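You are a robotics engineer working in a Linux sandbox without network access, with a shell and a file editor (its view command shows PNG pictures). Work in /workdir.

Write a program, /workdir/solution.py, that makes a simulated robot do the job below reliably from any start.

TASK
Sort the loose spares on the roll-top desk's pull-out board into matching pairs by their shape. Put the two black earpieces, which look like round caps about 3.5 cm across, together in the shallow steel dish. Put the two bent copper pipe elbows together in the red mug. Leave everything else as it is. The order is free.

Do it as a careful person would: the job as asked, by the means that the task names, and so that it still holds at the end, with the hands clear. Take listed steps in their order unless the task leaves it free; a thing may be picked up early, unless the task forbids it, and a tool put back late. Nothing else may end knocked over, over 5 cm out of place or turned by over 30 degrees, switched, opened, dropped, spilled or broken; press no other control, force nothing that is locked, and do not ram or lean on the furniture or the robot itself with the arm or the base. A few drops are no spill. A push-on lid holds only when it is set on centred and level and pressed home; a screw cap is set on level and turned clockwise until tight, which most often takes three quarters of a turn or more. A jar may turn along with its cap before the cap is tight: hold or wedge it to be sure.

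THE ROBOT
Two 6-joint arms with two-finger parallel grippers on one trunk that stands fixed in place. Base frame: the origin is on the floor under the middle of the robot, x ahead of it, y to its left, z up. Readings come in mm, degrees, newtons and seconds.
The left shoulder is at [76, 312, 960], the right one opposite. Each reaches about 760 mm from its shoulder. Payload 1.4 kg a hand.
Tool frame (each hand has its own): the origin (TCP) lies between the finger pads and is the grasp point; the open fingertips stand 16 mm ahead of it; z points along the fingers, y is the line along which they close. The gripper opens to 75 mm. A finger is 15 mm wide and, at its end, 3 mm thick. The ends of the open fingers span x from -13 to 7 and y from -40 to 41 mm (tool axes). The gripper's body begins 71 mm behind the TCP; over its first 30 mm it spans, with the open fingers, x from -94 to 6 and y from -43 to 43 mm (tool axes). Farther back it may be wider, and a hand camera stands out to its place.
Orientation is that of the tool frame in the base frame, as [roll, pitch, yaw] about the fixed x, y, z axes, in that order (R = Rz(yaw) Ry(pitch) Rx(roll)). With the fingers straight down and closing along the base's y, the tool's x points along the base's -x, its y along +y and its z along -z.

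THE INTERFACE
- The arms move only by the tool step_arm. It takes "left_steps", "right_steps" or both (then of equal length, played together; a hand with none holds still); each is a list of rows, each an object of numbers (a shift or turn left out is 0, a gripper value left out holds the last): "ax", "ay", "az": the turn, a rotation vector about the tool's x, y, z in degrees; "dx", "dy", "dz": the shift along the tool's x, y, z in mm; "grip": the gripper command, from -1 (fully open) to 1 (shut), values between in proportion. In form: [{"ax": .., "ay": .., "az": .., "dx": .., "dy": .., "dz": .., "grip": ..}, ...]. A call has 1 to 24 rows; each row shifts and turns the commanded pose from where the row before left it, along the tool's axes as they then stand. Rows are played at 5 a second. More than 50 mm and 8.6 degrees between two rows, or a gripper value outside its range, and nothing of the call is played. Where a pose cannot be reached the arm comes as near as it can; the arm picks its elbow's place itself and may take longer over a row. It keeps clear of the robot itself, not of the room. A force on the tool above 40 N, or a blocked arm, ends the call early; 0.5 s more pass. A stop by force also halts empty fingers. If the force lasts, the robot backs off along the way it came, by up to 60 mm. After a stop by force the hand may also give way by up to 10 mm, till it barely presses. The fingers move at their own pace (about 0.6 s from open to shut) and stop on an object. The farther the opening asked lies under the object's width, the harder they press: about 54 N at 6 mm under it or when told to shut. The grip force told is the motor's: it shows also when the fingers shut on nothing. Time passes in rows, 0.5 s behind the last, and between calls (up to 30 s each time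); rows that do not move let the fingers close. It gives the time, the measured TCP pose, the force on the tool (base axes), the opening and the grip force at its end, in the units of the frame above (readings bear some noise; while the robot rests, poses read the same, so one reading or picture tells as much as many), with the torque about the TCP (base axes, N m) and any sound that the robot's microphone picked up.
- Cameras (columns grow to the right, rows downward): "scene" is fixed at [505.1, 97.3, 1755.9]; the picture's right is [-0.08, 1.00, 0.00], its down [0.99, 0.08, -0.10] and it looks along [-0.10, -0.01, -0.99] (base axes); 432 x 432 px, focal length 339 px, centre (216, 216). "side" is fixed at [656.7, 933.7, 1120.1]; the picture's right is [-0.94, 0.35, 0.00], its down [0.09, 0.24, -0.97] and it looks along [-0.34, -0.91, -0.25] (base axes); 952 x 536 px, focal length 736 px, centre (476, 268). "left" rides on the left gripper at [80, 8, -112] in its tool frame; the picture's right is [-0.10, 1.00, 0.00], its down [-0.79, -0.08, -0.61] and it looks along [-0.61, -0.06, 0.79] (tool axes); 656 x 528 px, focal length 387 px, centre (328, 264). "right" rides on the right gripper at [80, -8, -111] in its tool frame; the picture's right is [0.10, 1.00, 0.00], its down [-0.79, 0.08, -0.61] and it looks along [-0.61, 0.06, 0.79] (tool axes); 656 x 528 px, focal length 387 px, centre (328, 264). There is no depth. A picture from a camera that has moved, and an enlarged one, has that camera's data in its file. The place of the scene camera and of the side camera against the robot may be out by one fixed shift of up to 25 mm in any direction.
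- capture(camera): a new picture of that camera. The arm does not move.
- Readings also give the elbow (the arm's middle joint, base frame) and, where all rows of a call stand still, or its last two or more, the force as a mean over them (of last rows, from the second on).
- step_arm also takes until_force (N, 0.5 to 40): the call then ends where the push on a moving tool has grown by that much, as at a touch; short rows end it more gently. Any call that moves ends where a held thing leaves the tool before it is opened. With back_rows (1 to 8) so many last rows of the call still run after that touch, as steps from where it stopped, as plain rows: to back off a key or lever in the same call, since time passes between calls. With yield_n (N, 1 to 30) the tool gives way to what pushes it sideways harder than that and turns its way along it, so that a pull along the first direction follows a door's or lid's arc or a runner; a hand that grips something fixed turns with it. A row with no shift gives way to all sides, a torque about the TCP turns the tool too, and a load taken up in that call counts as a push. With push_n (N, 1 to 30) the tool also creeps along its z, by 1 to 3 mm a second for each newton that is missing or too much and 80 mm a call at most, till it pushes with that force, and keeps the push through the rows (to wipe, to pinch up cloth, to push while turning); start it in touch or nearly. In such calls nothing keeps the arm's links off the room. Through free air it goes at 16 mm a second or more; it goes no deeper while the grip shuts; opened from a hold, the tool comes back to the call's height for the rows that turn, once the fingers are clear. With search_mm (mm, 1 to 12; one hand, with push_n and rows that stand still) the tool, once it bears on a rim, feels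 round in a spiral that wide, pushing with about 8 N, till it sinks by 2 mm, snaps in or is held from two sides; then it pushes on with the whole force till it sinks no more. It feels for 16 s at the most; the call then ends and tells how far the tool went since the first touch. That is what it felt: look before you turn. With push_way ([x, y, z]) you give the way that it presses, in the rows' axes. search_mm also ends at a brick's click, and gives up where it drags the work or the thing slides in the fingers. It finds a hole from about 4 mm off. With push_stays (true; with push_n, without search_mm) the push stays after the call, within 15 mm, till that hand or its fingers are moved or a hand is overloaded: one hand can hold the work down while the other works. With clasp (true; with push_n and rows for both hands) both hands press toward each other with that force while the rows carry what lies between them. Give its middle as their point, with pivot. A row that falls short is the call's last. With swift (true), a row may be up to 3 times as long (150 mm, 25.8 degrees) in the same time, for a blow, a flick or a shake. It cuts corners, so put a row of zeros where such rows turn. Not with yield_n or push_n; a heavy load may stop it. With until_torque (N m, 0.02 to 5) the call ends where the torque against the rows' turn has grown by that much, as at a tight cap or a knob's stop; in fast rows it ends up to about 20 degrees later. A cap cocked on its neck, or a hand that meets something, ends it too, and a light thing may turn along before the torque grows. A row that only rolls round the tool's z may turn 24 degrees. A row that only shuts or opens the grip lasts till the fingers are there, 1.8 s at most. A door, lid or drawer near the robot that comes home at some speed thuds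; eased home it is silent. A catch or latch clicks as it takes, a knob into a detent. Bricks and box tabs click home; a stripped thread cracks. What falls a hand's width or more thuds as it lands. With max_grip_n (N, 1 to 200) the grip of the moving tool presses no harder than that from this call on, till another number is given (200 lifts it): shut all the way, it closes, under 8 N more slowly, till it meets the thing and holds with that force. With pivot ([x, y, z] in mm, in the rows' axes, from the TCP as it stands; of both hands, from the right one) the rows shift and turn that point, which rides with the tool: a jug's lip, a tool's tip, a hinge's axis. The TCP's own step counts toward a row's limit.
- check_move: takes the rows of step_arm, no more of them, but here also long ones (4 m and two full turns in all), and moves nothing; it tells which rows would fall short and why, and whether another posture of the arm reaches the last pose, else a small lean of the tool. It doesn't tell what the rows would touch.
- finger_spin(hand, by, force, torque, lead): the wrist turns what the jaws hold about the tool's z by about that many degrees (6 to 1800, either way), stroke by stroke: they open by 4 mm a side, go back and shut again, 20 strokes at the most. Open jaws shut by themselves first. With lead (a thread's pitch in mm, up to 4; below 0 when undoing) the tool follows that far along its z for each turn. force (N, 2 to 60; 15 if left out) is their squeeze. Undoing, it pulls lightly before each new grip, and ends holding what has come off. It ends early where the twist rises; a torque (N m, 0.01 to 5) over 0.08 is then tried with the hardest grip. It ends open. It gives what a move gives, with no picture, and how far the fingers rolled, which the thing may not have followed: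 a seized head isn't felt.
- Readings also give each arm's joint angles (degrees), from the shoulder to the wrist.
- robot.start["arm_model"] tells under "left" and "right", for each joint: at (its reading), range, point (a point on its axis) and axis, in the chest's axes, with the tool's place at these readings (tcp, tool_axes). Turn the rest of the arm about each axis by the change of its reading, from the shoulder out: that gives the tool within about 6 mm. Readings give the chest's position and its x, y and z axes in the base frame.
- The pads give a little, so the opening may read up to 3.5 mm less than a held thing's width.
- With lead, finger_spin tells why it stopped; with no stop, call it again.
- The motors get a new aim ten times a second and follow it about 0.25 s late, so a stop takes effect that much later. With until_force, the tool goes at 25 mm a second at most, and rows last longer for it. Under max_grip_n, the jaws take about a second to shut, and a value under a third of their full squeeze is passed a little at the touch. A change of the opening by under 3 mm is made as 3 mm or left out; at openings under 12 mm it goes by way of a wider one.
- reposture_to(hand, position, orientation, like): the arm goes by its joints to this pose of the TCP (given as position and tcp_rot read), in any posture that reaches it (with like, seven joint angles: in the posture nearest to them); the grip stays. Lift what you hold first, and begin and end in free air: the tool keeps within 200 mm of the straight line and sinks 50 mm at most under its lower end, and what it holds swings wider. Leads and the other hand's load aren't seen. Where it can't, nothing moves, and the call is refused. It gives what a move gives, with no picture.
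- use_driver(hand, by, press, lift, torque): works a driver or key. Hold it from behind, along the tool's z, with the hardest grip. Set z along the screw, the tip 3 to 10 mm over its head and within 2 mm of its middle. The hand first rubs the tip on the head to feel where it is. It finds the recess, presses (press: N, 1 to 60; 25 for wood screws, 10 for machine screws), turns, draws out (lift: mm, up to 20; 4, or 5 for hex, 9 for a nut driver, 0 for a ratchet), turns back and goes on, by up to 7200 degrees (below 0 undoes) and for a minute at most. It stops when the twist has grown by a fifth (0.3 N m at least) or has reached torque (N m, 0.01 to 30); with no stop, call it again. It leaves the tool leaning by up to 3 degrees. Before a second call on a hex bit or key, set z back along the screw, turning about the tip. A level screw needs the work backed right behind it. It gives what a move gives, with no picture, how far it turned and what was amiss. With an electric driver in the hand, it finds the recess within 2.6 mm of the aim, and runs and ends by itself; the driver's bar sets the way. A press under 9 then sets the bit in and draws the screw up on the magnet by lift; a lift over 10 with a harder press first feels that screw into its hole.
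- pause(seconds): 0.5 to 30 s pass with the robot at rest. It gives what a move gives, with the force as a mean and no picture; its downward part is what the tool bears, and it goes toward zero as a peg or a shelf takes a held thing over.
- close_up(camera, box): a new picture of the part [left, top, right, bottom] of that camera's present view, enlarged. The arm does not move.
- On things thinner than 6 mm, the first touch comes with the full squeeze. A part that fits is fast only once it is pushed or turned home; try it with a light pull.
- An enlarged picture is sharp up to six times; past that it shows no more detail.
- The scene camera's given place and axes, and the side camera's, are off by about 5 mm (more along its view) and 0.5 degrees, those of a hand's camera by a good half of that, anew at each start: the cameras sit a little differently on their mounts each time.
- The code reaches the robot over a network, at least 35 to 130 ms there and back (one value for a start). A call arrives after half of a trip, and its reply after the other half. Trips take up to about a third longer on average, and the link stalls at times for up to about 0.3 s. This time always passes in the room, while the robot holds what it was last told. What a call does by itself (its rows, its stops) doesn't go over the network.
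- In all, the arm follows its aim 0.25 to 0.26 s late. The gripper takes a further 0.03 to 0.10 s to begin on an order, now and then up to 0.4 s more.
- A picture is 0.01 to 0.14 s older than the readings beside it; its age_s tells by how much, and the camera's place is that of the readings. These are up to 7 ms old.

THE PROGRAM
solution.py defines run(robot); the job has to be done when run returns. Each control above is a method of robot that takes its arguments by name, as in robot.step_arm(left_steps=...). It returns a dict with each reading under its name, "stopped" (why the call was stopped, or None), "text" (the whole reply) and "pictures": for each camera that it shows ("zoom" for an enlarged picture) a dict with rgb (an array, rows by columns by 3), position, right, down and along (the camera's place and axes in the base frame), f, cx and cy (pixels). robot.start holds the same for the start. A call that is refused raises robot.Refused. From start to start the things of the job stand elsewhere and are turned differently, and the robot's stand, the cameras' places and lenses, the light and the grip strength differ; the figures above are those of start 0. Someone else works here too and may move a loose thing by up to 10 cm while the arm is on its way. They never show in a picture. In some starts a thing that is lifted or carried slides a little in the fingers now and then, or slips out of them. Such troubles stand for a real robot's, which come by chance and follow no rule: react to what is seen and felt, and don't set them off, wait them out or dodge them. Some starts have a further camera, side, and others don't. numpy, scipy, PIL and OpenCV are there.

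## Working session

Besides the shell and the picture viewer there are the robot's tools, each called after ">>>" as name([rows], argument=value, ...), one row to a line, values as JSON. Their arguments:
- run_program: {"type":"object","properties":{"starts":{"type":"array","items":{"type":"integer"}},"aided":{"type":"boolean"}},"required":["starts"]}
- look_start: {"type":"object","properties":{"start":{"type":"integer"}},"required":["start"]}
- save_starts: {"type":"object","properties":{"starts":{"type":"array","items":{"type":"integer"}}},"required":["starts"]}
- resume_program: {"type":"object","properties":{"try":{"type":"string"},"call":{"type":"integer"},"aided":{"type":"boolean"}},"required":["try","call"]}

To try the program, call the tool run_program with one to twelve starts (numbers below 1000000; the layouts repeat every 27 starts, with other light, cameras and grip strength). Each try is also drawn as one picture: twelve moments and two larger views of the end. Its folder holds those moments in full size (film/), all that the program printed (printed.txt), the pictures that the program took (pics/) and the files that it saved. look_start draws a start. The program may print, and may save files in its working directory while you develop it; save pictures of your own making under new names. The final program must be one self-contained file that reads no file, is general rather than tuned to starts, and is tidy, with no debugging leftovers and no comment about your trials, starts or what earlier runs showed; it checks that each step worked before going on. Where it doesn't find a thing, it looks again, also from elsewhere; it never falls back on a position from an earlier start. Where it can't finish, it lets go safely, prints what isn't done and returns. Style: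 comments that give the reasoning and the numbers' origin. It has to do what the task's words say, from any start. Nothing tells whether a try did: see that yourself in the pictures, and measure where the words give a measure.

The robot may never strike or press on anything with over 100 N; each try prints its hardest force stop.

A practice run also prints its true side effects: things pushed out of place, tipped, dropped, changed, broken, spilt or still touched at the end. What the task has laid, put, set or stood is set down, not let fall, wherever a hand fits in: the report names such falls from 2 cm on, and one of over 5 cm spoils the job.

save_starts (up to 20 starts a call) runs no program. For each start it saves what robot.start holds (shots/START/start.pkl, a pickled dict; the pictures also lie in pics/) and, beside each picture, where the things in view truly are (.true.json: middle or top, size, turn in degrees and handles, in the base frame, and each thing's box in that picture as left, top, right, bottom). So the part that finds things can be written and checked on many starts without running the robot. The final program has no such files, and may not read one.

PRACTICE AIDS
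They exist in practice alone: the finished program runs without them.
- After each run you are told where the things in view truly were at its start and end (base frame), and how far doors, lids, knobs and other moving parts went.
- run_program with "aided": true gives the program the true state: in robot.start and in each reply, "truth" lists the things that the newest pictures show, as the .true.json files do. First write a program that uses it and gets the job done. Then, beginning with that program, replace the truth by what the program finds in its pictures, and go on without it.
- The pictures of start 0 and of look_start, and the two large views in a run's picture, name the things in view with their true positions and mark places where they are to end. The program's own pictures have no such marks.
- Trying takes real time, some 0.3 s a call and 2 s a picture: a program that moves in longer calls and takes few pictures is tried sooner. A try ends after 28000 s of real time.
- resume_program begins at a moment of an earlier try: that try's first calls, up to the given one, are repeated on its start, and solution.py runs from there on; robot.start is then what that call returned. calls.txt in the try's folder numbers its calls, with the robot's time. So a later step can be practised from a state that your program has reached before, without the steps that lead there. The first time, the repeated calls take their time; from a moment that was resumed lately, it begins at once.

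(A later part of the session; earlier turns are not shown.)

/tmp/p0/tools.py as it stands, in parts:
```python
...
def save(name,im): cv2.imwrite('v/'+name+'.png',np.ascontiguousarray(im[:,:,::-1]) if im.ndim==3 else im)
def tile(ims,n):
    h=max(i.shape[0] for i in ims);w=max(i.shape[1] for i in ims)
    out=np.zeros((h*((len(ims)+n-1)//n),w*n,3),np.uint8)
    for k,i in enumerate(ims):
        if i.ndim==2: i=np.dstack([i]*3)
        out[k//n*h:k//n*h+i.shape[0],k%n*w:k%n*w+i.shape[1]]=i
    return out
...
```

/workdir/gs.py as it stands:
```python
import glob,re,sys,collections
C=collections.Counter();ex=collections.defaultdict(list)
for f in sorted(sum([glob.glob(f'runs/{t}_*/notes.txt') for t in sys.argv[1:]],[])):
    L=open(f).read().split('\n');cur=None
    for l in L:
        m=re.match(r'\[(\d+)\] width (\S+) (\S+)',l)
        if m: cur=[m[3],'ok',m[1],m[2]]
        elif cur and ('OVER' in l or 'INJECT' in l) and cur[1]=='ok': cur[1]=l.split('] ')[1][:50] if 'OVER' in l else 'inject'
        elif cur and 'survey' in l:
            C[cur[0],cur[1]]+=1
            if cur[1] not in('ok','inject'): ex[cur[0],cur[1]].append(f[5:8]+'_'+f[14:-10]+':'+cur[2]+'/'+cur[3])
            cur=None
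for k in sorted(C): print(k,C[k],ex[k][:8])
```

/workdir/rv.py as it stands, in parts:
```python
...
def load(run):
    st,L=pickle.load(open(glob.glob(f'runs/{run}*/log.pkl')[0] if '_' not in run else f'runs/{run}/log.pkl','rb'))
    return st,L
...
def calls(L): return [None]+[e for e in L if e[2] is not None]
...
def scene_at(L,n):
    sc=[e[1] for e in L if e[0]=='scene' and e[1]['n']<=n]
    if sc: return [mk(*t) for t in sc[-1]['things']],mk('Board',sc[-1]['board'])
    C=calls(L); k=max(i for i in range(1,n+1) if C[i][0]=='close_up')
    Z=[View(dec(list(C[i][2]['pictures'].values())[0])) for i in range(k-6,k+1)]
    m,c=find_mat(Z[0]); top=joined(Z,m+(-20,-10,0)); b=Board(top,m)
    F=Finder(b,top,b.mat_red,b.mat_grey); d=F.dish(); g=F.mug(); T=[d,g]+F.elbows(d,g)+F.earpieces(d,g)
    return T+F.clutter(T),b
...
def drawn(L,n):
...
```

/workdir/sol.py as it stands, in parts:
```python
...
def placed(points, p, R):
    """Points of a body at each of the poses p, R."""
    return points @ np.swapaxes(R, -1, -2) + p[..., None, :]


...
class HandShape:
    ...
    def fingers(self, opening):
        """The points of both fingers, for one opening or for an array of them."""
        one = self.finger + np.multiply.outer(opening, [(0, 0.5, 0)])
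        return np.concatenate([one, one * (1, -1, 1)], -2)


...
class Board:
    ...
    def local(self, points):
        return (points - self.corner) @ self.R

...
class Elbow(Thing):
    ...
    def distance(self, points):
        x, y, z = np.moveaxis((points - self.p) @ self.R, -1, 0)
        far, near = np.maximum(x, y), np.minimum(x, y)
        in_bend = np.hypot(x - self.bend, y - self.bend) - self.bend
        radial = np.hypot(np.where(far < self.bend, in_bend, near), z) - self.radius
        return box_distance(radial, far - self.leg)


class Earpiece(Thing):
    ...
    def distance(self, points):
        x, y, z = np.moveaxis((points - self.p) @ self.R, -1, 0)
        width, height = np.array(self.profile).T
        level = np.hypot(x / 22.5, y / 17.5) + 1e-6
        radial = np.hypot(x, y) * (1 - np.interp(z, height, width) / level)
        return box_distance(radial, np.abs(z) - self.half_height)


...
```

View /workdir/v/a.png

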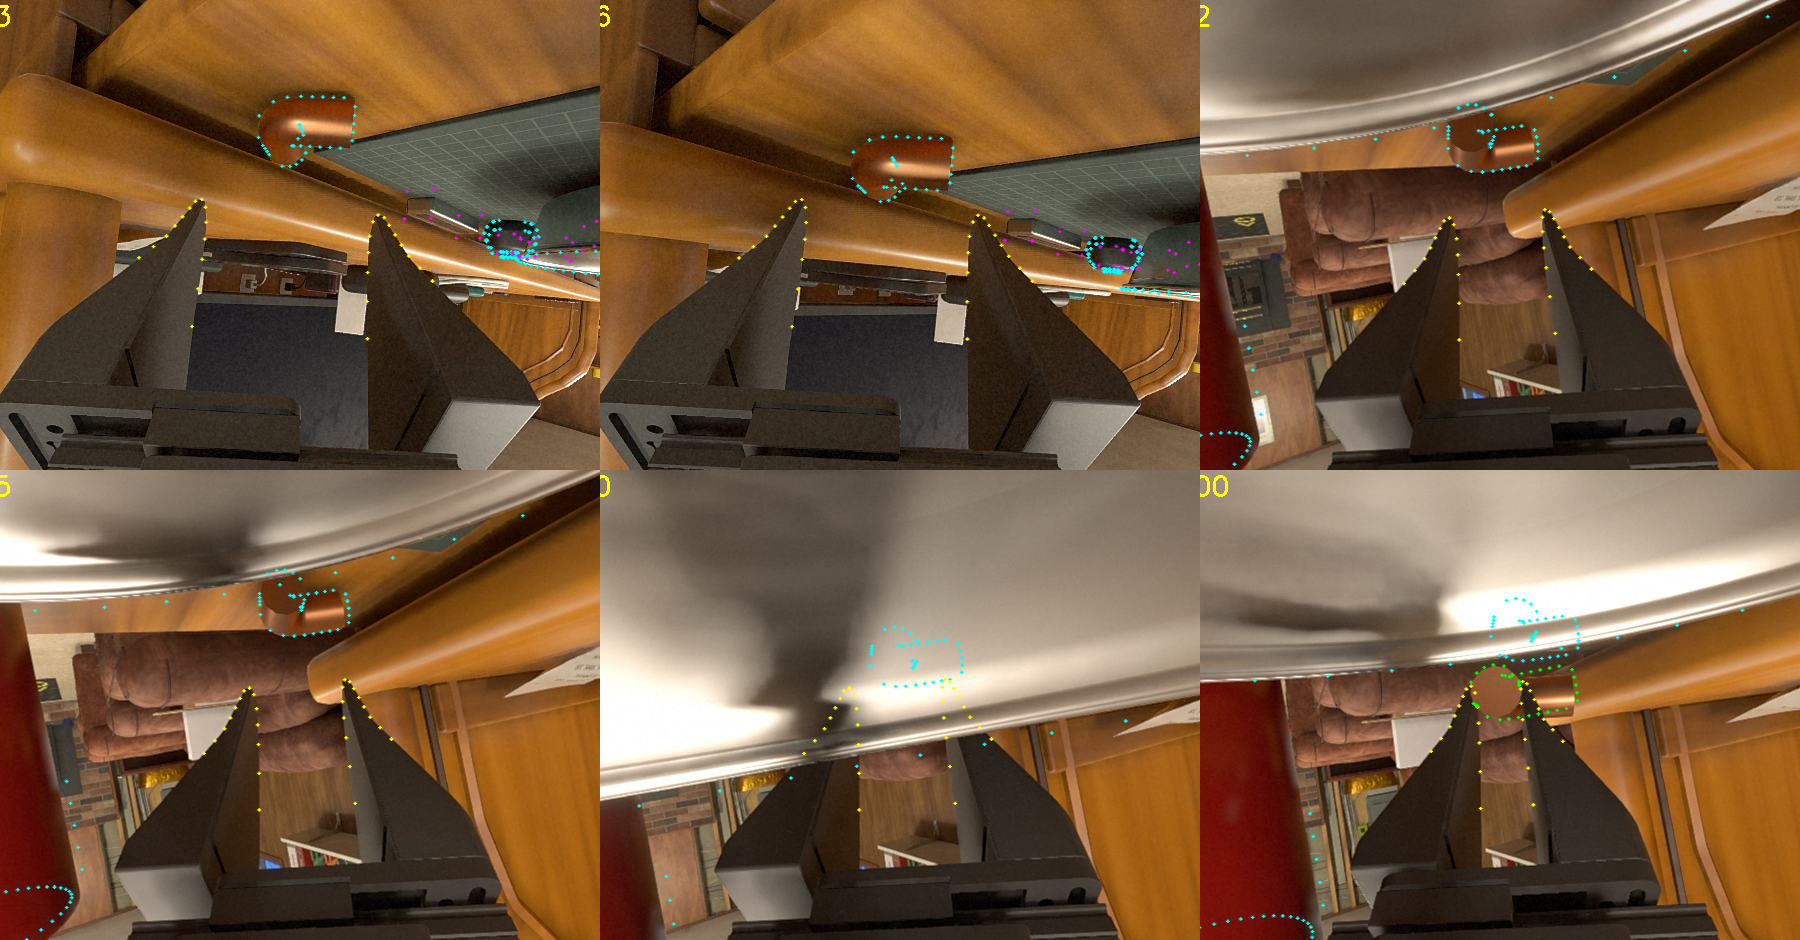

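>>> run_program(starts=[124,125,126,127,128,129,130,131,132,133,134,135])

```text
start 124: the program ran to its end; ended at 379 s after 144 calls; force stops 0; side effects: none; picture: runs/020_start124/film.png
truly, at the start (base frame, mm): earpiece middle [646.0, 120.0, 750.0], turned -150.0 degrees; steel parts dish middle [525.0, -17.0, 759.0], turned 180.0 degrees; earpiece middle [635.0, 77.0, 751.0], turned -150.0 degrees; copper elbow middle [421.0, 198.0, 744.0], turned -176.0 degrees; mug middle [495.0, -179.0, 783.0], turned -90.0 degrees; copper elbow middle [621.0, -203.0, 744.0], turned -141.0 degrees; case opener middle [560.0, 117.0, 747.0], turned 155.0 degrees; work mat middle [570.0, 5.0, 736.0], turned -179.0 degrees; wristwatch middle [638.0, 207.0, 741.0], turned -140.0 degrees
truly, at the end (base frame, mm): earpiece middle [531.0, 11.0, 764.0], turned -105.0 degrees; steel parts dish middle [525.0, -18.0, 759.0], turned 180.0 degrees; earpiece middle [531.0, -46.0, 765.0], turned -150.0 degrees; copper elbow middle [494.0, -176.0, 752.0], turned 137.0 degrees; mug middle [495.0, -180.0, 783.0], turned -90.0 degrees; copper elbow middle [493.0, -149.0, 782.0], turned 170.0 degrees; black desk chair backrest middle [207.0, 605.0, 742.0], turned to -0.0 degrees (shut 0.0, open 18.0)
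truly, parts that move: black desk chair backrest turns from 0 (shut) to 18 (open) degrees: -0 at the start, -0 to -0 on the way, -0 at the end; roll-top desk right writing board slides from 0 (shut) to 320 (open) mm: 300 at the start, 300 to 300 on the way, 300 at the end
Done: earpieces in the dish, elbows in the mug.

start 125: the program ran to its end; ended at 410 s after 151 calls; force stops 0; side effects: none; picture: runs/020_start125/film.png
truly, at the start (base frame, mm): earpiece middle [646.0, 170.0, 750.0], turned -150.0 degrees; steel parts dish middle [525.0, 33.0, 759.0], turned 180.0 degrees; earpiece middle [635.0, 127.0, 751.0], turned -150.0 degrees; copper elbow middle [470.0, 249.0, 744.0], turned -115.0 degrees; mug middle [495.0, -129.0, 783.0], turned -90.0 degrees; copper elbow middle [595.0, -130.0, 744.0], turned -116.0 degrees; case opener middle [560.0, 167.0, 747.0], turned 155.0 degrees; work mat middle [570.0, 55.0, 736.0], turned -179.0 degrees
truly, at the end (base frame, mm): earpiece middle [512.0, 6.0, 764.0], turned -167.0 degrees; steel parts dish middle [525.0, 32.0, 759.0], turned 180.0 degrees; earpiece middle [555.0, 41.0, 765.0], turned -98.0 degrees; copper elbow middle [495.0, -106.0, 753.0], turned 88.0 degrees; mug middle [495.0, -130.0, 783.0], turned -90.0 degrees; copper elbow middle [492.0, -108.0, 771.0], turned -146.0 degrees; black desk chair backrest middle [207.0, 655.0, 742.0], turned to -0.0 degrees (shut 0.0, open 18.0)
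truly, parts that move: black desk chair backrest turns from 0 (shut) to 18 (open) degrees: -0 at the start, -0 to -0 on the way, -0 at the end; roll-top desk right writing board slides from 0 (shut) to 320 (open) mm: 300 at the start, 299.9 to 300 on the way, 299.9 at the end
Trying again: the copper elbow is not where it was.
Done: earpieces in the dish, elbows in the mug.

start 126: the program ran to its end; ended at 447 s after 163 calls; force stops 0; side effects: none; picture: runs/020_start126/film.png
truly, at the start (base frame, mm): earpiece middle [646.0, 220.0, 750.0], turned -150.0 degrees; steel parts dish middle [525.0, 83.0, 759.0], turned 180.0 degrees; earpiece middle [635.0, 177.0, 751.0], turned -150.0 degrees; copper elbow middle [553.0, 284.0, 744.0], turned -160.0 degrees; mug middle [495.0, -79.0, 783.0], turned -90.0 degrees; copper elbow middle [630.0, -66.0, 744.0], turned -50.0 degrees; case opener middle [560.0, 217.0, 747.0], turned 155.0 degrees; work mat middle [570.0, 105.0, 736.0], turned -179.0 degrees
truly, at the end (base frame, mm): earpiece middle [515.0, 111.0, 764.0], turned -71.0 degrees; steel parts dish middle [526.0, 83.0, 759.0], turned 180.0 degrees; earpiece middle [550.0, 72.0, 765.0], turned -82.0 degrees; copper elbow middle [492.0, -65.0, 753.0], turned -139.0 degrees; mug middle [495.0, -80.0, 783.0], turned -90.0 degrees; copper elbow middle [500.0, -60.0, 771.0], turned 137.0 degrees; case opener middle [561.0, 217.0, 747.0], turned 155.0 degrees
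truly, parts that move: roll-top desk right writing board slides from 0 (shut) to 320 (open) mm: 300 at the start, 299.6 to 300 on the way, 299.6 at the end
Trying again: the copper elbow slipped out.
Done: earpieces in the dish, elbows in the mug.

start 127: the program ran to its end; ended at 387 s after 135 calls; force stops 0; side effects: none; picture: runs/020_start127/film.png
truly, at the start (base frame, mm): earpiece middle [647.0, 170.0, 750.0], turned -150.0 degrees; steel parts dish middle [525.0, 32.0, 759.0], turned 180.0 degrees; earpiece middle [635.0, 127.0, 751.0], turned -150.0 degrees; copper elbow middle [529.0, 228.0, 744.0], turned 73.0 degrees; mug middle [495.0, -130.0, 783.0], turned -90.0 degrees; copper elbow middle [578.0, -113.0, 744.0], turned 180.0 degrees; case opener middle [560.0, 167.0, 747.0], turned 155.0 degrees; work mat middle [570.0, 55.0, 736.0], turned -179.0 degrees
truly, at the end (base frame, mm): earpiece middle [506.0, 14.0, 764.0], turned 175.0 degrees; steel parts dish middle [525.0, 32.0, 759.0], turned 180.0 degrees; earpiece middle [554.0, 37.0, 765.0], turned -172.0 degrees; copper elbow middle [497.0, -116.0, 753.0], turned 105.0 degrees; mug middle [495.0, -130.0, 783.0], turned -90.0 degrees; copper elbow middle [481.0, -120.0, 781.0], turned -60.0 degrees; black desk chair backrest middle [207.0, 655.0, 742.0], turned to -0.0 degrees (shut 0.0, open 18.0)
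truly, parts that move: black desk chair backrest turns from 0 (shut) to 18 (open) degrees: -0 at the start, -0 to -0 on the way, -0 at the end; roll-top desk right writing board slides from 0 (shut) to 320 (open) mm: 300 at the start, 300 to 300.3 on the way, 300.3 at the end
Done: earpieces in the dish, elbows in the mug.

start 128: the program ran to its end; ended at 347 s after 136 calls; force stops 0; side effects: none; picture: runs/020_start128/film.png
truly, at the start (base frame, mm): earpiece middle [696.0, 120.0, 750.0], turned -150.0 degrees; steel parts dish middle [575.0, -18.0, 759.0], turned 180.0 degrees; earpiece middle [685.0, 77.0, 751.0], turned -150.0 degrees; copper elbow middle [558.0, 198.0, 744.0], turned -47.0 degrees; mug middle [551.0, -173.0, 784.0], turned -176.0 degrees; copper elbow middle [693.0, -179.0, 744.0], turned -93.0 degrees; black desk chair backrest middle [257.0, 605.0, 742.0], turned to -0.0 degrees (shut 0.0, open 18.0)
truly, at the end (base frame, mm): earpiece middle [549.0, -28.0, 764.0], turned 157.0 degrees; steel parts dish middle [575.0, -18.0, 759.0], turned 180.0 degrees; earpiece middle [603.0, -22.0, 765.0], turned -139.0 degrees; copper elbow middle [562.0, -171.0, 752.0], turned -170.0 degrees; mug middle [552.0, -173.0, 784.0], turned -176.0 degrees; copper elbow middle [582.0, -179.0, 763.0], turned -111.0 degrees; black desk chair backrest middle [257.0, 605.0, 742.0], turned to -0.0 degrees (shut 0.0, open 18.0)
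truly, parts that move: black desk chair backrest turns from 0 (shut) to 18 (open) degrees: -0 at the start, -0 to -0 on the way, -0 at the end; roll-top desk right writing board slides from 0 (shut) to 320 (open) mm: 300 at the start, 299.9 to 300 on the way, 299.9 at the end
Done: earpieces in the dish, elbows in the mug.

start 129: the program ran to its end; ended at 459 s after 169 calls; force stops 0; side effects: none; picture: runs/020_start129/film.png
truly, at the start (base frame, mm): earpiece middle [597.0, 220.0, 750.0], turned -150.0 degrees; steel parts dish middle [475.0, 82.0, 759.0], turned 180.0 degrees; earpiece middle [585.0, 177.0, 751.0], turned -150.0 degrees; copper elbow middle [423.0, 298.0, 744.0], turned 88.0 degrees; mug middle [445.0, -80.0, 783.0], turned -90.0 degrees; copper elbow middle [527.0, -74.0, 744.0], turned -161.0 degrees; black desk chair backrest middle [157.0, 705.0, 742.0], turned to -0.0 degrees (shut 0.0, open 18.0); work mat middle [520.0, 105.0, 736.0], turned -179.0 degrees
truly, at the end (base frame, mm): earpiece middle [480.0, 54.0, 764.0], turned 149.0 degrees; steel parts dish middle [476.0, 82.0, 759.0], turned 180.0 degrees; earpiece middle [486.0, 108.0, 765.0], turned -157.0 degrees; copper elbow middle [446.0, -55.0, 757.0], turned 137.0 degrees; mug middle [445.0, -80.0, 783.0], turned -90.0 degrees; copper elbow middle [451.0, -69.0, 784.0], turned -11.0 degrees; case opener middle [511.0, 217.0, 747.0], turned 155.0 degrees
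truly, parts that move: black desk chair backrest turns from 0 (shut) to 18 (open) degrees: -0 at the start, -0 to -0 on the way, -0 at the end; roll-top desk right writing board slides from 0 (shut) to 320 (open) mm: 300 at the start, 299.8 to 300 on the way, 299.8 at the end
Trying again: the copper elbow is not where it was.
Trying again: the copper elbow slipped out.
Done: earpieces in the dish, elbows in the mug.

start 130: the program ran to its end; ended at 433 s after 173 calls; force stops 0; side effects: none; picture: runs/020_start130/film.png
truly, at the start (base frame, mm): earpiece middle [646.0, 220.0, 750.0], turned -150.0 degrees; steel parts dish middle [525.0, 83.0, 759.0], turned 180.0 degrees; earpiece middle [635.0, 177.0, 751.0], turned -150.0 degrees; copper elbow middle [531.0, 287.0, 744.0], turned -55.0 degrees; mug middle [495.0, -79.0, 783.0], turned -90.0 degrees; copper elbow middle [572.0, -70.0, 744.0], turned 175.0 degrees; case opener middle [560.0, 217.0, 747.0], turned 155.0 degrees; work mat middle [570.0, 105.0, 736.0], turned -179.0 degrees
truly, at the end (base frame, mm): earpiece middle [531.0, 110.0, 764.0], turned -56.0 degrees; steel parts dish middle [526.0, 83.0, 759.0], turned -180.0 degrees; earpiece middle [531.0, 52.0, 765.0], turned -128.0 degrees; copper elbow middle [498.0, -56.0, 753.0], turned -96.0 degrees; mug middle [495.0, -80.0, 783.0], turned -90.0 degrees; copper elbow middle [487.0, -74.0, 770.0], turned 111.0 degrees; case opener middle [560.0, 217.0, 747.0], turned 155.0 degrees
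truly, parts that move: roll-top desk right writing board slides from 0 (shut) to 320 (open) mm: 300 at the start, 299.9 to 300 on the way, 299.9 at the end
Trying again: the fingers did not get down to the copper elbow.
Trying again: the copper elbow has slid in the fingers.
Done: earpieces in the dish, elbows in the mug.

start 131: the program ran to its end; ended at 364 s after 132 calls; force stops 0; side effects: none; picture: runs/020_start131/film.png
truly, at the start (base frame, mm): earpiece middle [647.0, 170.0, 750.0], turned -150.0 degrees; steel parts dish middle [525.0, 32.0, 759.0], turned 180.0 degrees; earpiece middle [635.0, 127.0, 751.0], turned -150.0 degrees; copper elbow middle [536.0, 229.0, 744.0], turned 70.0 degrees; mug middle [471.0, -96.0, 785.0], turned 180.0 degrees; copper elbow middle [598.0, -150.0, 744.0], turned 71.0 degrees; case opener middle [560.0, 167.0, 747.0], turned 155.0 degrees; work mat middle [570.0, 55.0, 736.0], turned -179.0 degrees
truly, at the end (base frame, mm): earpiece middle [549.0, 53.0, 764.0], turned -64.0 degrees; steel parts dish middle [525.0, 32.0, 759.0], turned 180.0 degrees; earpiece middle [520.0, 5.0, 765.0], turned -170.0 degrees; copper elbow middle [494.0, -108.0, 753.0], turned 147.0 degrees; mug middle [471.0, -97.0, 785.0], turned 180.0 degrees; copper elbow middle [488.0, -98.0, 772.0], turned 106.0 degrees; black desk chair backrest middle [207.0, 655.0, 742.0], turned to -0.0 degrees (shut 0.0, open 18.0)
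truly, parts that move: black desk chair backrest turns from 0 (shut) to 18 (open) degrees: -0 at the start, -0 to -0 on the way, -0 at the end; roll-top desk right writing board slides from 0 (shut) to 320 (open) mm: 300 at the start, 300 to 300 on the way, 300 at the end; roll-top desk right top drawer slides from 0 (shut) to 400 (open) mm: 0 at the start, 0 to 0 on the way, 0 at the end
Done: earpieces in the dish, elbows in the mug.

start 132: the program ran to its end; ended at 405 s after 146 calls; force stops 0; side effects: none; picture: runs/020_start132/film.png
truly, at the start (base frame, mm): earpiece middle [647.0, 170.0, 750.0], turned -150.0 degrees; steel parts dish middle [525.0, 32.0, 759.0], turned 180.0 degrees; earpiece middle [635.0, 127.0, 751.0], turned -150.0 degrees; copper elbow middle [517.0, 253.0, 744.0], turned 20.0 degrees; mug middle [514.0, -134.0, 783.0], turned -84.0 degrees; copper elbow middle [641.0, -144.0, 744.0], turned 102.0 degrees; black desk chair backrest middle [207.0, 655.0, 742.0], turned to -0.0 degrees (shut 0.0, open 18.0)
truly, at the end (base frame, mm): earpiece middle [549.0, 51.0, 764.0], turned -67.0 degrees; steel parts dish middle [525.0, 32.0, 759.0], turned 180.0 degrees; earpiece middle [519.0, 6.0, 765.0], turned -171.0 degrees; copper elbow middle [510.0, -128.0, 763.0], turned -104.0 degrees; mug middle [514.0, -134.0, 783.0], turned -84.0 degrees; copper elbow middle [513.0, -105.0, 781.0], turned -109.0 degrees; black desk chair backrest middle [207.0, 655.0, 742.0], turned to -0.0 degrees (shut 0.0, open 18.0)
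truly, parts that move: black desk chair backrest turns from 0 (shut) to 18 (open) degrees: -0 at the start, -0 to -0 on the way, -0 at the end; roll-top desk right writing board slides from 0 (shut) to 320 (open) mm: 300 at the start, 300 to 300 on the way, 300 at the end; roll-top desk right top drawer slides from 0 (shut) to 400 (open) mm: 0 at the start, 0 to 0 on the way, 0 at the end
Trying again: the copper elbow is not where it was.
Done: earpieces in the dish, elbows in the mug.

start 133: the program ran to its end; ended at 385 s after 145 calls; force stops 0; side effects: none; picture: runs/020_start133/film.png
truly, at the start (base frame, mm): earpiece middle [647.0, 170.0, 750.0], turned -150.0 degrees; steel parts dish middle [525.0, 32.0, 759.0], turned 180.0 degrees; earpiece middle [635.0, 127.0, 751.0], turned -150.0 degrees; copper elbow middle [490.0, 244.0, 744.0], turned -39.0 degrees; mug middle [464.0, -124.0, 783.0], turned -87.0 degrees; copper elbow middle [631.0, -136.0, 744.0], turned -60.0 degrees; case opener middle [560.0, 167.0, 747.0], turned 155.0 degrees; work mat middle [570.0, 55.0, 736.0], turned -179.0 degrees
truly, at the end (base frame, mm): earpiece middle [514.0, 4.0, 764.0], turned 145.0 degrees; steel parts dish middle [525.0, 32.0, 759.0], turned 180.0 degrees; earpiece middle [548.0, 47.0, 765.0], turned -125.0 degrees; copper elbow middle [461.0, -107.0, 753.0], turned -120.0 degrees; mug middle [465.0, -125.0, 783.0], turned -87.0 degrees; copper elbow middle [470.0, -92.0, 764.0], turned -12.0 degrees; black desk chair backrest middle [207.0, 655.0, 742.0], turned to -0.0 degrees (shut 0.0, open 18.0)
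truly, parts that move: black desk chair backrest turns from 0 (shut) to 18 (open) degrees: -0 at the start, -0 to -0 on the way, -0 at the end; roll-top desk right writing board slides from 0 (shut) to 320 (open) mm: 300 at the start, 299.9 to 300 on the way, 299.9 at the end; roll-top desk right top drawer slides from 0 (shut) to 400 (open) mm: 0 at the start, 0 to 0 on the way, 0 at the end
Trying again: the copper elbow has slid in the fingers.
Trying again: the copper elbow has slid in the fingers.
Done: earpieces in the dish, elbows in the mug.

start 134: the program ran to its end; ended at 348 s after 139 calls; force stops 0; side effects: none; picture: runs/020_start134/film.png
truly, at the start (base frame, mm): earpiece middle [747.0, 170.0, 750.0], turned -150.0 degrees; steel parts dish middle [625.0, 32.0, 759.0], turned 180.0 degrees; earpiece middle [735.0, 127.0, 751.0], turned -150.0 degrees; copper elbow middle [631.0, 245.0, 744.0], turned -103.0 degrees; mug middle [562.0, -125.0, 783.0], turned -78.0 degrees; copper elbow middle [747.0, -137.0, 744.0], turned 25.0 degrees
truly, at the end (base frame, mm): earpiece middle [633.0, 6.0, 764.0], turned -177.0 degrees; steel parts dish middle [625.0, 32.0, 759.0], turned 180.0 degrees; earpiece middle [640.0, 54.0, 765.0], turned -128.0 degrees; copper elbow middle [556.0, -112.0, 752.0], turned -86.0 degrees; mug middle [562.0, -126.0, 783.0], turned -78.0 degrees; copper elbow middle [560.0, -101.0, 772.0], turned 72.0 degrees; black desk chair backrest middle [307.0, 655.0, 742.0], turned to -0.0 degrees (shut 0.0, open 18.0)
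truly, parts that move: black desk chair backrest turns from 0 (shut) to 18 (open) degrees: -0 at the start, -0 to -0 on the way, -0 at the end; roll-top desk right writing board slides from 0 (shut) to 320 (open) mm: 300 at the start, 299.9 to 300 on the way, 299.9 at the end; roll-top desk right top drawer slides from 0 (shut) to 400 (open) mm: 0 at the start, 0 to 0 on the way, 0 at the end
Done: earpieces in the dish, elbows in the mug.

start 135: the program ran to its end; ended at 464 s after 158 calls; force stops 0; side effects: none; picture: runs/020_start135/film.png
truly, at the start (base frame, mm): earpiece middle [646.0, 170.0, 750.0], turned -150.0 degrees; steel parts dish middle [525.0, 32.0, 759.0], turned 180.0 degrees; earpiece middle [635.0, 127.0, 751.0], turned -150.0 degrees; copper elbow middle [520.0, 233.0, 744.0], turned -28.0 degrees; mug middle [441.0, -114.0, 783.0], turned -168.0 degrees; copper elbow middle [652.0, -160.0, 744.0], turned 179.0 degrees; case opener middle [560.0, 167.0, 747.0], turned 155.0 degrees; work mat middle [570.0, 55.0, 736.0], turned -179.0 degrees
truly, at the end (base frame, mm): earpiece middle [551.0, 16.0, 764.0], turned 175.0 degrees; steel parts dish middle [526.0, 32.0, 759.0], turned 180.0 degrees; earpiece middle [528.0, 60.0, 765.0], turned -71.0 degrees; copper elbow middle [463.0, -105.0, 753.0], turned -142.0 degrees; mug middle [442.0, -114.0, 783.0], turned -169.0 degrees; copper elbow middle [448.0, -114.0, 781.0], turned -47.0 degrees; black desk chair backrest middle [207.0, 655.0, 742.0], turned to -0.0 degrees (shut 0.0, open 18.0)
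truly, parts that move: black desk chair backrest turns from 0 (shut) to 18 (open) degrees: -0 at the start, -0 to -0 on the way, -0 at the end; roll-top desk right writing board slides from 0 (shut) to 320 (open) mm: 300 at the start, 299.6 to 300 on the way, 299.6 at the end; roll-top desk right top drawer slides from 0 (shut) to 400 (open) mm: 0 at the start, 0 to 0 on the way, 0 at the end
Trying again: the copper elbow is not where it was.
Trying again: the copper elbow has slid in the fingers.
Trying again: the copper elbow has slid in the fingers.
Done: earpieces in the dish, elbows in the mug.
```

```bash
cd /workdir; python3 gs.py 020; for s in 126 129 130 133 135; do echo "== $s"; grep -E "grasp copper|miss|width 1|width 3[7-9].* 40|load 1|load 3[7-9]|load 0|OVER|STOPPED|release|new copper" runs/020_start$s/notes.txt | cut -c1-110 | awk '/grasp earp/{exit} {print}' | grep -B6 -A2 -E "OVER the (copper elbow (sl|has)|fingers)" ; done
```

```text
('18', 'OVER the copper elbow has slid in the fingers') 4 ['020_130:82/17.70', '020_133:23/17.40', '020_133:65/17.10', '020_135:34/17.10']
('18', 'OVER the copper elbow slipped out') 2 ['020_126:56/17.30', '020_129:33/17.30']
('18', 'ok') 19 []
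('35', 'ok') 24 []
('40', 'ok') 1 []
== 126
[43] grasp copper elbow left 1.23
[55] miss 3.34 [ 0.7 -1.4  1.3]
[56] width 17.30 18
[59] load 16.90 0.02 0.42 0.44 [10.8  0.   6.3] [10.6  0.   6.3]
[59] release 1.72
[60] STOPPED stopped in row 8 (left hand): the held thing left the tool; the commanded pose is now the measure
[60] OVER the copper elbow slipped out
[69] new copper 0
[74] grasp copper elbow right 1.43
== 129
[26] grasp copper elbow left 0.00
[32] miss 1.26 [-0.7 -0.6 -2.3]
[33] width 17.30 18
[36] load 17.30 0.37 0.71 0.53 [ 0.9  0.  -1.8] [-3.2  0.   9.5]
[36] release 2.53
[37] STOPPED stopped in row 8 (left hand): the held thing left the tool; the commanded pose is now the measure
[37] OVER the copper elbow slipped out
[46] new copper 0
[46] grasp copper elbow left 0.00
== 130
[29] load 17.40 0.64 0.69 0.54 [-1.8 -0.   2.2] [-4.1  0.   3.9]
[31] load 17.40 0.70 0.78 0.68 [-1.1 -0.   0.7] [-1.1  0.   0.7]
[32] miss 2.28 [-1.3  1.1 -1.5]
[43] new copper 531
[48] grasp copper elbow right 2.30
[60] miss 9.79 [-2.   8.7  2.3]
[62] OVER the fingers did not get down to the copper elbow
[70] grasp copper elbow right 2.98
[81] miss 7.78 [-2.2  0.8  5.9]
[82] width 17.70 18
[85] load 17.70 -0.00 0.01 0.01 [-1.1  0.   0.9] [-11.9   0.   13.5]
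[85] release 1.19
[87] load 17.10 0.18 0.80 0.73 [-7.3  0.   4.3] [-7.4  0.   4.6]
[87] OVER the copper elbow has slid in the fingers
[89] load 17.10 0.87 0.88 0.81 [-1.4  0.   2.3] [-1.5  0.   2.5]
[89] release 1.07
== 133
[15] grasp copper elbow left 0.00
[22] miss 1.13 [-0.6  0.7 -2.2]
[23] width 17.40 18
[26] load 17.40 0.92 0.94 0.90 [-0.8  0.   1.2] [-4.1  0.   6.9]
[26] release 1.52
[29] load 17.40 0.48 0.64 0.68 [-5.2  0.   8.2] [-5.5  0.   8.8]
[29] OVER the copper elbow has slid in the fingers
[31] load 17.40 0.72 0.72 0.66 [-0.1  0.   0.1] [-1.9  0.   3.9]
[31] release 1.26
--
[53] grasp copper elbow right 1.28
[64] miss 1.80 [ 0.1 -0.6  0.2]
[65] width 17.10 18
[68] load 17.10 0.77 0.82 0.73 [-2.6  0.   3.8] [-1.7  0.   2.3]
[68] release 2.67
[70] load 17.10 0.29 0.72 0.57 [ 3.7  0.  -7.5] [ 3.7  0.  -7.2]
[70] OVER the copper elbow has slid in the fingers
[72] load 17.10 0.74 0.78 0.72 [ 2.2  0.  -3. ] [-0.5  0.   1.2]
[72] release 5.37
== 135
[27] grasp copper elbow left 0.00
[33] miss 1.34 [ 0.4 -1.1 -1. ]
[34] width 17.10 18
[37] load 17.10 0.80 0.86 0.74 [-0.6  0.   1.2] [-3.3  0.   5.6]
[37] release 1.51
[40] load 17.10 0.14 0.53 0.64 [ 2.8  0.  -7. ] [-6. -0. 12.]
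[40] OVER the copper elbow has slid in the fingers
[42] load 17.10 0.63 0.63 0.59 [ 0.3  0.  -0.4] [-0.8  0.  -0.5]
[42] release 0.83
[44] load 17.10 0.46 0.63 0.56 [ 4.6  0.  -6.9] [-10.    0.    0.8]
[44] OVER the copper elbow has slid in the fingers
[46] load 17.10 0.67 0.68 0.63 [ 1.9  0.  -3. ] [ 1.5  0.  -2.2]
[46] release 1.42
```

```bash
cd /workdir; cat > lv.py <<'EOF'
"""python3 lv.py RUN:n,n,n ... : hand pictures cropped around the fingers"""
from rv import *
ims=[]
for a in sys.argv[1:]:
    run,ns=a.split(':');st,L=load(run);N=[e[1]['n'] for e in L if e[0]=='look']
    lo,hi=map(int,ns.split('-'))
    for n in N:
        if lo<=n<=hi:
            im=drawn(L,n)[50:330,160:440].copy();cv2.putText(im,run[9:]+':%d'%n,(3,16),0,0.55,(255,255,0),2);ims.append(im)
save('a',tile(ims,6))
EOF
python3 lv.py 020_start126:46-59 020_start129:28-36 020_start130:50-89 020_start133:26-31 020_start133:68-74 020_start135:37-48
```

```text
(no output)
```

View /workdir/v/a.png

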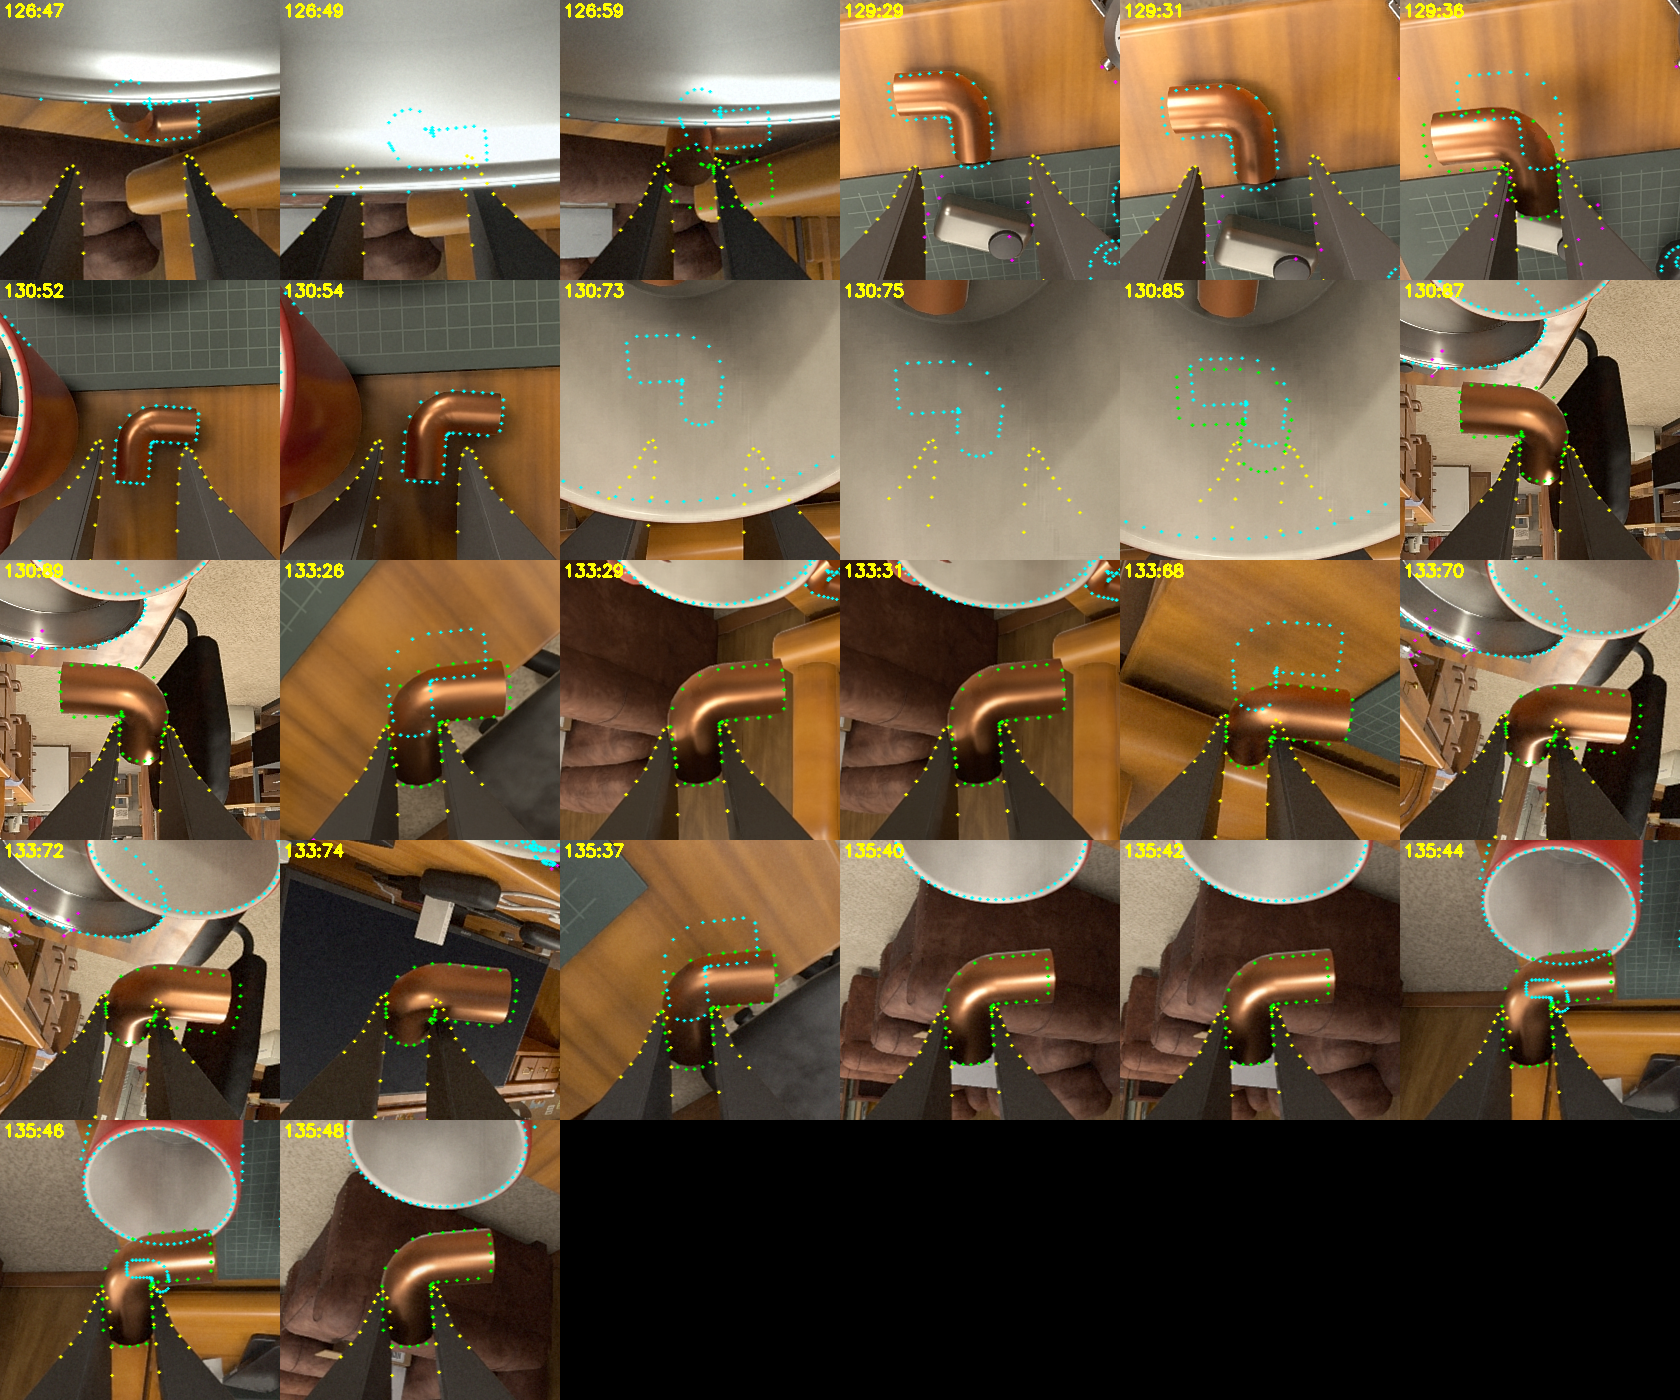

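```bash
cd /workdir; python3 - <<'EOF'
from rv import *
np.set_printoptions(precision=1,suppress=True,linewidth=200)
for run,lo,hi in (('020_start130',52,62),('020_start130',73,83),('020_start126',47,57)):
    st,L=load(run);C=calls(L);T,b=scene_at(L,lo);print(run)
    for e in L:
        if e[0]=='nudge' and lo<=e[1]['n']<=hi: a=e[1];print(' nudge',a['n'],a['before'],a['after'],'dc',a['dc'],'dq',a['dq'],'F',C[a['n']][2][a['hand']+'_force'])
        if e[0]=='follow' and lo<=e[1]['n']<=hi: a=e[1];print(' follow',a['n'],a['err'],a['q'])
        if e[0]=='look' and lo<=e[1]['n']<=hi:
            a=e[1];sh=HandShape(a['hand'],5.);p,R=a['pose'];print(' look',a['n'],b.local(p),R[:,2],R[:,1],[(round(t.distance(placed(sh.fingers(a['opening']),p,R)).min()),round(t.distance(placed(sh.body,p,R)).min())) for t in T[:2]])
EOF
grep -E "^\[(5[0-9]|7[0-9])\]" runs/020_start130/notes.txt | grep -E "reg|check" | cut -c1-130
```

```text
020_start130
 look 52 [166.   47.5  65.1] [-0.   0.6 -0.8] [ 1.  -0.1 -0.1] [(82, 147), (14, 21)]
 follow 53 [-1.5  0.5 -1.8] [  9.5  66.6  62.7  43.3  54.5 107.5]
 look 54 [160.1  46.8  37.4] [-0.   0.6 -0.8] [ 1.  -0.1 -0.1] [(84, 135), (7, 10)]
 follow 55 [ 1.5 -0.2  4.3] [  9.9  69.2  61.7  41.   54.4 107.9]
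 nudge 56 [-1.9  1.  -4.3 -0.2 -0.1  0.1] [-2.7  0.4 -3.7  0.3  0.8 -0.5] dc [ 0.5  0.   0.   0.   1.7 -1. ] dq [ 0.2 -0.  -0.1 -0.4  0.6 -0.6] F [-3.2, -2.7, 3.6]
 nudge 57 [-2.7  0.4 -3.7  0.3  0.8 -0.5] [-2.7 -0.8 -3.4 -0.4  1.  -0.5] dc [ 0.   0.6  0.   0.  -2.2  0. ] dq [-0.   0.   0.5 -0.9 -0.6  0.1] F [-1.8, -2.2, 4.0]
 nudge 58 [-2.7 -0.8 -3.4 -0.4  1.  -0.5] [-3.  -1.3 -3.5 -0.2  0.6 -0.4] dc [0.2 0.  0.  1.2 1.3 0.7] dq [ 0.1  0.3 -0.7  0.7  0.1  0.2] F [5.1, -1.7, 2.1]
 nudge 59 [-3.  -1.3 -3.5 -0.2  0.6 -0.4] [-2.4 -0.9 -3.4 -0.   0.4 -0.4] dc [0.1 0.  0.  1.  0.9 0. ] dq [ 0.  -0.  -0.   0.3  0.1 -0. ] F [-3.0, -2.4, 3.3]
 nudge 60 [-2.4 -0.9 -3.4 -0.   0.4 -0.4] [ 2.  -8.7 -3.8  0.   0.  -1.3] dc [0.2 0.  0.  0.7 0.2 0. ] dq [ 0.9  0.  -0.2  0.6 -0.   0. ] F [7.4, 1.0, 1.7]
 follow 62 [-3.1 -0.4 -5.5] [  9.3  64.4  63.3  45.4  54.4 106.8]
020_start130
 look 73 [170.5  75.9  63.4] [ 0.3  0.1 -0.9] [0.1 1.  0.2] [(52, 90), (17, 26)]
 follow 74 [0.6 0.8 1.5] [24.4 68.3 45.2 43.5 91.1 29.2]
 look 75 [175.2  79.6  41.3] [ 0.3  0.1 -0.9] [0.1 1.  0.2] [(46, 69), (15, 6)]
 follow 76 [-1.4 -1.9  8.7] [24.1 72.  40.9 44.8 91.  28.9]
 nudge 77 [ 2.1  0.5 -8.7  0.  -0.3 -0.3] [ 3.8 -0.2 -6.3 -0.1 -0.9 -0.5] dc [ 0.   0.7  0.  -1.3  0.1  0. ] dq [ 0.1  0.6 -0.7  0.6 -0.4 -0.1] F [-4.4, -2.3, 6.4]
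 nudge 78 [ 3.8 -0.2 -6.3 -0.1 -0.9 -0.5] [ 3.2 -0.1 -6.7 -0.1 -0.8 -0.5] dc [ 0.  -0.1  0.  -0.4  0.5  0. ] dq [-0.1 -0.   0.  -0.1 -0.1 -0.1] F [-9.7, -3.7, 6.4]
 nudge 79 [ 3.2 -0.1 -6.7 -0.1 -0.8 -0.5] [ 2.1 -1.  -7.7 -0.3 -0.6 -0.4] dc [ 0.  -0.   0.  -0.1 -0.   0.4] dq [ 0.1  0.1 -0.3 -0.  -0.   0.1] F [4.0, 1.9, 4.3]
 nudge 80 [ 2.1 -1.  -7.7 -0.3 -0.6 -0.4] [ 2.2 -0.8 -7.4 -0.3 -0.6 -0.5] dc [0.  0.  0.  0.1 0.  0. ] dq [-0.  -0.1  0.2 -0.1 -0.  -0. ] F [-1.3, -1.4, 4.7]
 nudge 81 [ 2.2 -0.8 -7.4 -0.3 -0.6 -0.5] [ 2.2 -0.8 -7.4 -0.3 -0.6 -0.4] dc [ 0.  0.  0. -0. -0.  0.] dq [ 0.  -0.   0.  -0.   0.   0.1] F [-1.7, -0.9, 5.8]
 follow 83 [-1.9 -0.5 -5.4] [24.2 65.5 47.5 45.1 91.2 29.4]
020_start126
 look 47 [191.3  97.7  53.7] [ 0.5 -0.6 -0.7] [ 0.8  0.6 -0. ] [(40, 39), (10, 10)]
 follow 48 [-1.7  0.5  0.2] [ 29.6  70.9  51.   14.1  73.8 -14.4]
 look 49 [200.3  86.3  35.5] [ 0.5 -0.6 -0.7] [0.8 0.6 0. ] [(36, 34), (8, 7)]
 follow 50 [-0.9  0.   2.7] [ 30.   77.6  41.8  16.3  74.1 -14.1]
 nudge 51 [ 0.9 -0.  -2.7  0.   0.3  0.2] [-0.2  1.5 -2.7 -0.9  0.8 -0.7] dc [0.4 0.  0.  0.  1.7 0.1] dq [ 0.4  0.6 -1.3  0.8  1.6  0.2] F [-13.4, 8.1, 3.3]
 nudge 52 [-0.2  1.5 -2.7 -0.9  0.8 -0.7] [-0.8  1.6 -2.9 -0.8  1.  -0.9] dc [0.  0.2 0.  0.  0.3 0. ] dq [ 0.  -0.1  0.4 -0.5  0.2  0.2] F [-0.9, 0.6, 1.5]
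 nudge 53 [-0.8  1.6 -2.9 -0.8  1.  -0.9] [-1.3  1.1 -2.6 -1.1  1.  -0.9] dc [ 0.   0.   0.   0.7  0.3 -0.7] dq [-0.   0.3 -0.6  0.5  0.2 -0.2] F [-7.0, 5.0, 3.7]
 nudge 54 [-1.3  1.1 -2.6 -1.1  1.  -0.9] [-1.1  1.5 -2.9 -1.1  1.  -1. ] dc [ 0.   0.   0.   0.7  0.  -0.2] dq [ 0.1 -0.   0.   0.   0.1  0.1] F [1.7, -0.8, 1.6]
 nudge 55 [-1.1  1.5 -2.9 -1.1  1.  -1. ] [-0.7  1.4 -2.8 -1.2  0.8 -0.9] dc [ 0.   0.   0.   0.7  0.2 -0.2] dq [-0.   0.1 -0.4  0.5 -0.1 -0.1] F [3.4, -1.1, 1.7]
 follow 57 [-3.1  1.2 -5.8] [ 29.1  65.8  57.5  13.4  73.2 -14.8]
[52]   reg 0.65 [ 4.4 -1.5  4.4  0.2  0.3 -0.3] sd [3.9 3.8 3.7 0.8 1.  0.3]
[52] check red mug 0.89 [1.5 0.  2.1] 0.00
[52] check copper elbow 0.81 [1.1 0.4 0. ] -3.00
[54]   reg 0.60 [-0.  -0.1  1.4  0.  -0.1 -0.1] sd [1.4 1.4 1.4 0.3 0.3 0.2]
[54] check copper elbow 0.81 [-0.5  0.1 -0.3] 0.80
[73]   reg -1.00 [0. 0. 0. 0. 0. 0.] sd [3.4 3.3 3.3 0.4 0.3 0.3]
[75]   reg -1.00 [0. 0. 0. 0. 0. 0.] sd [3.5 3.5 3.5 0.4 0.4 0.3]
```

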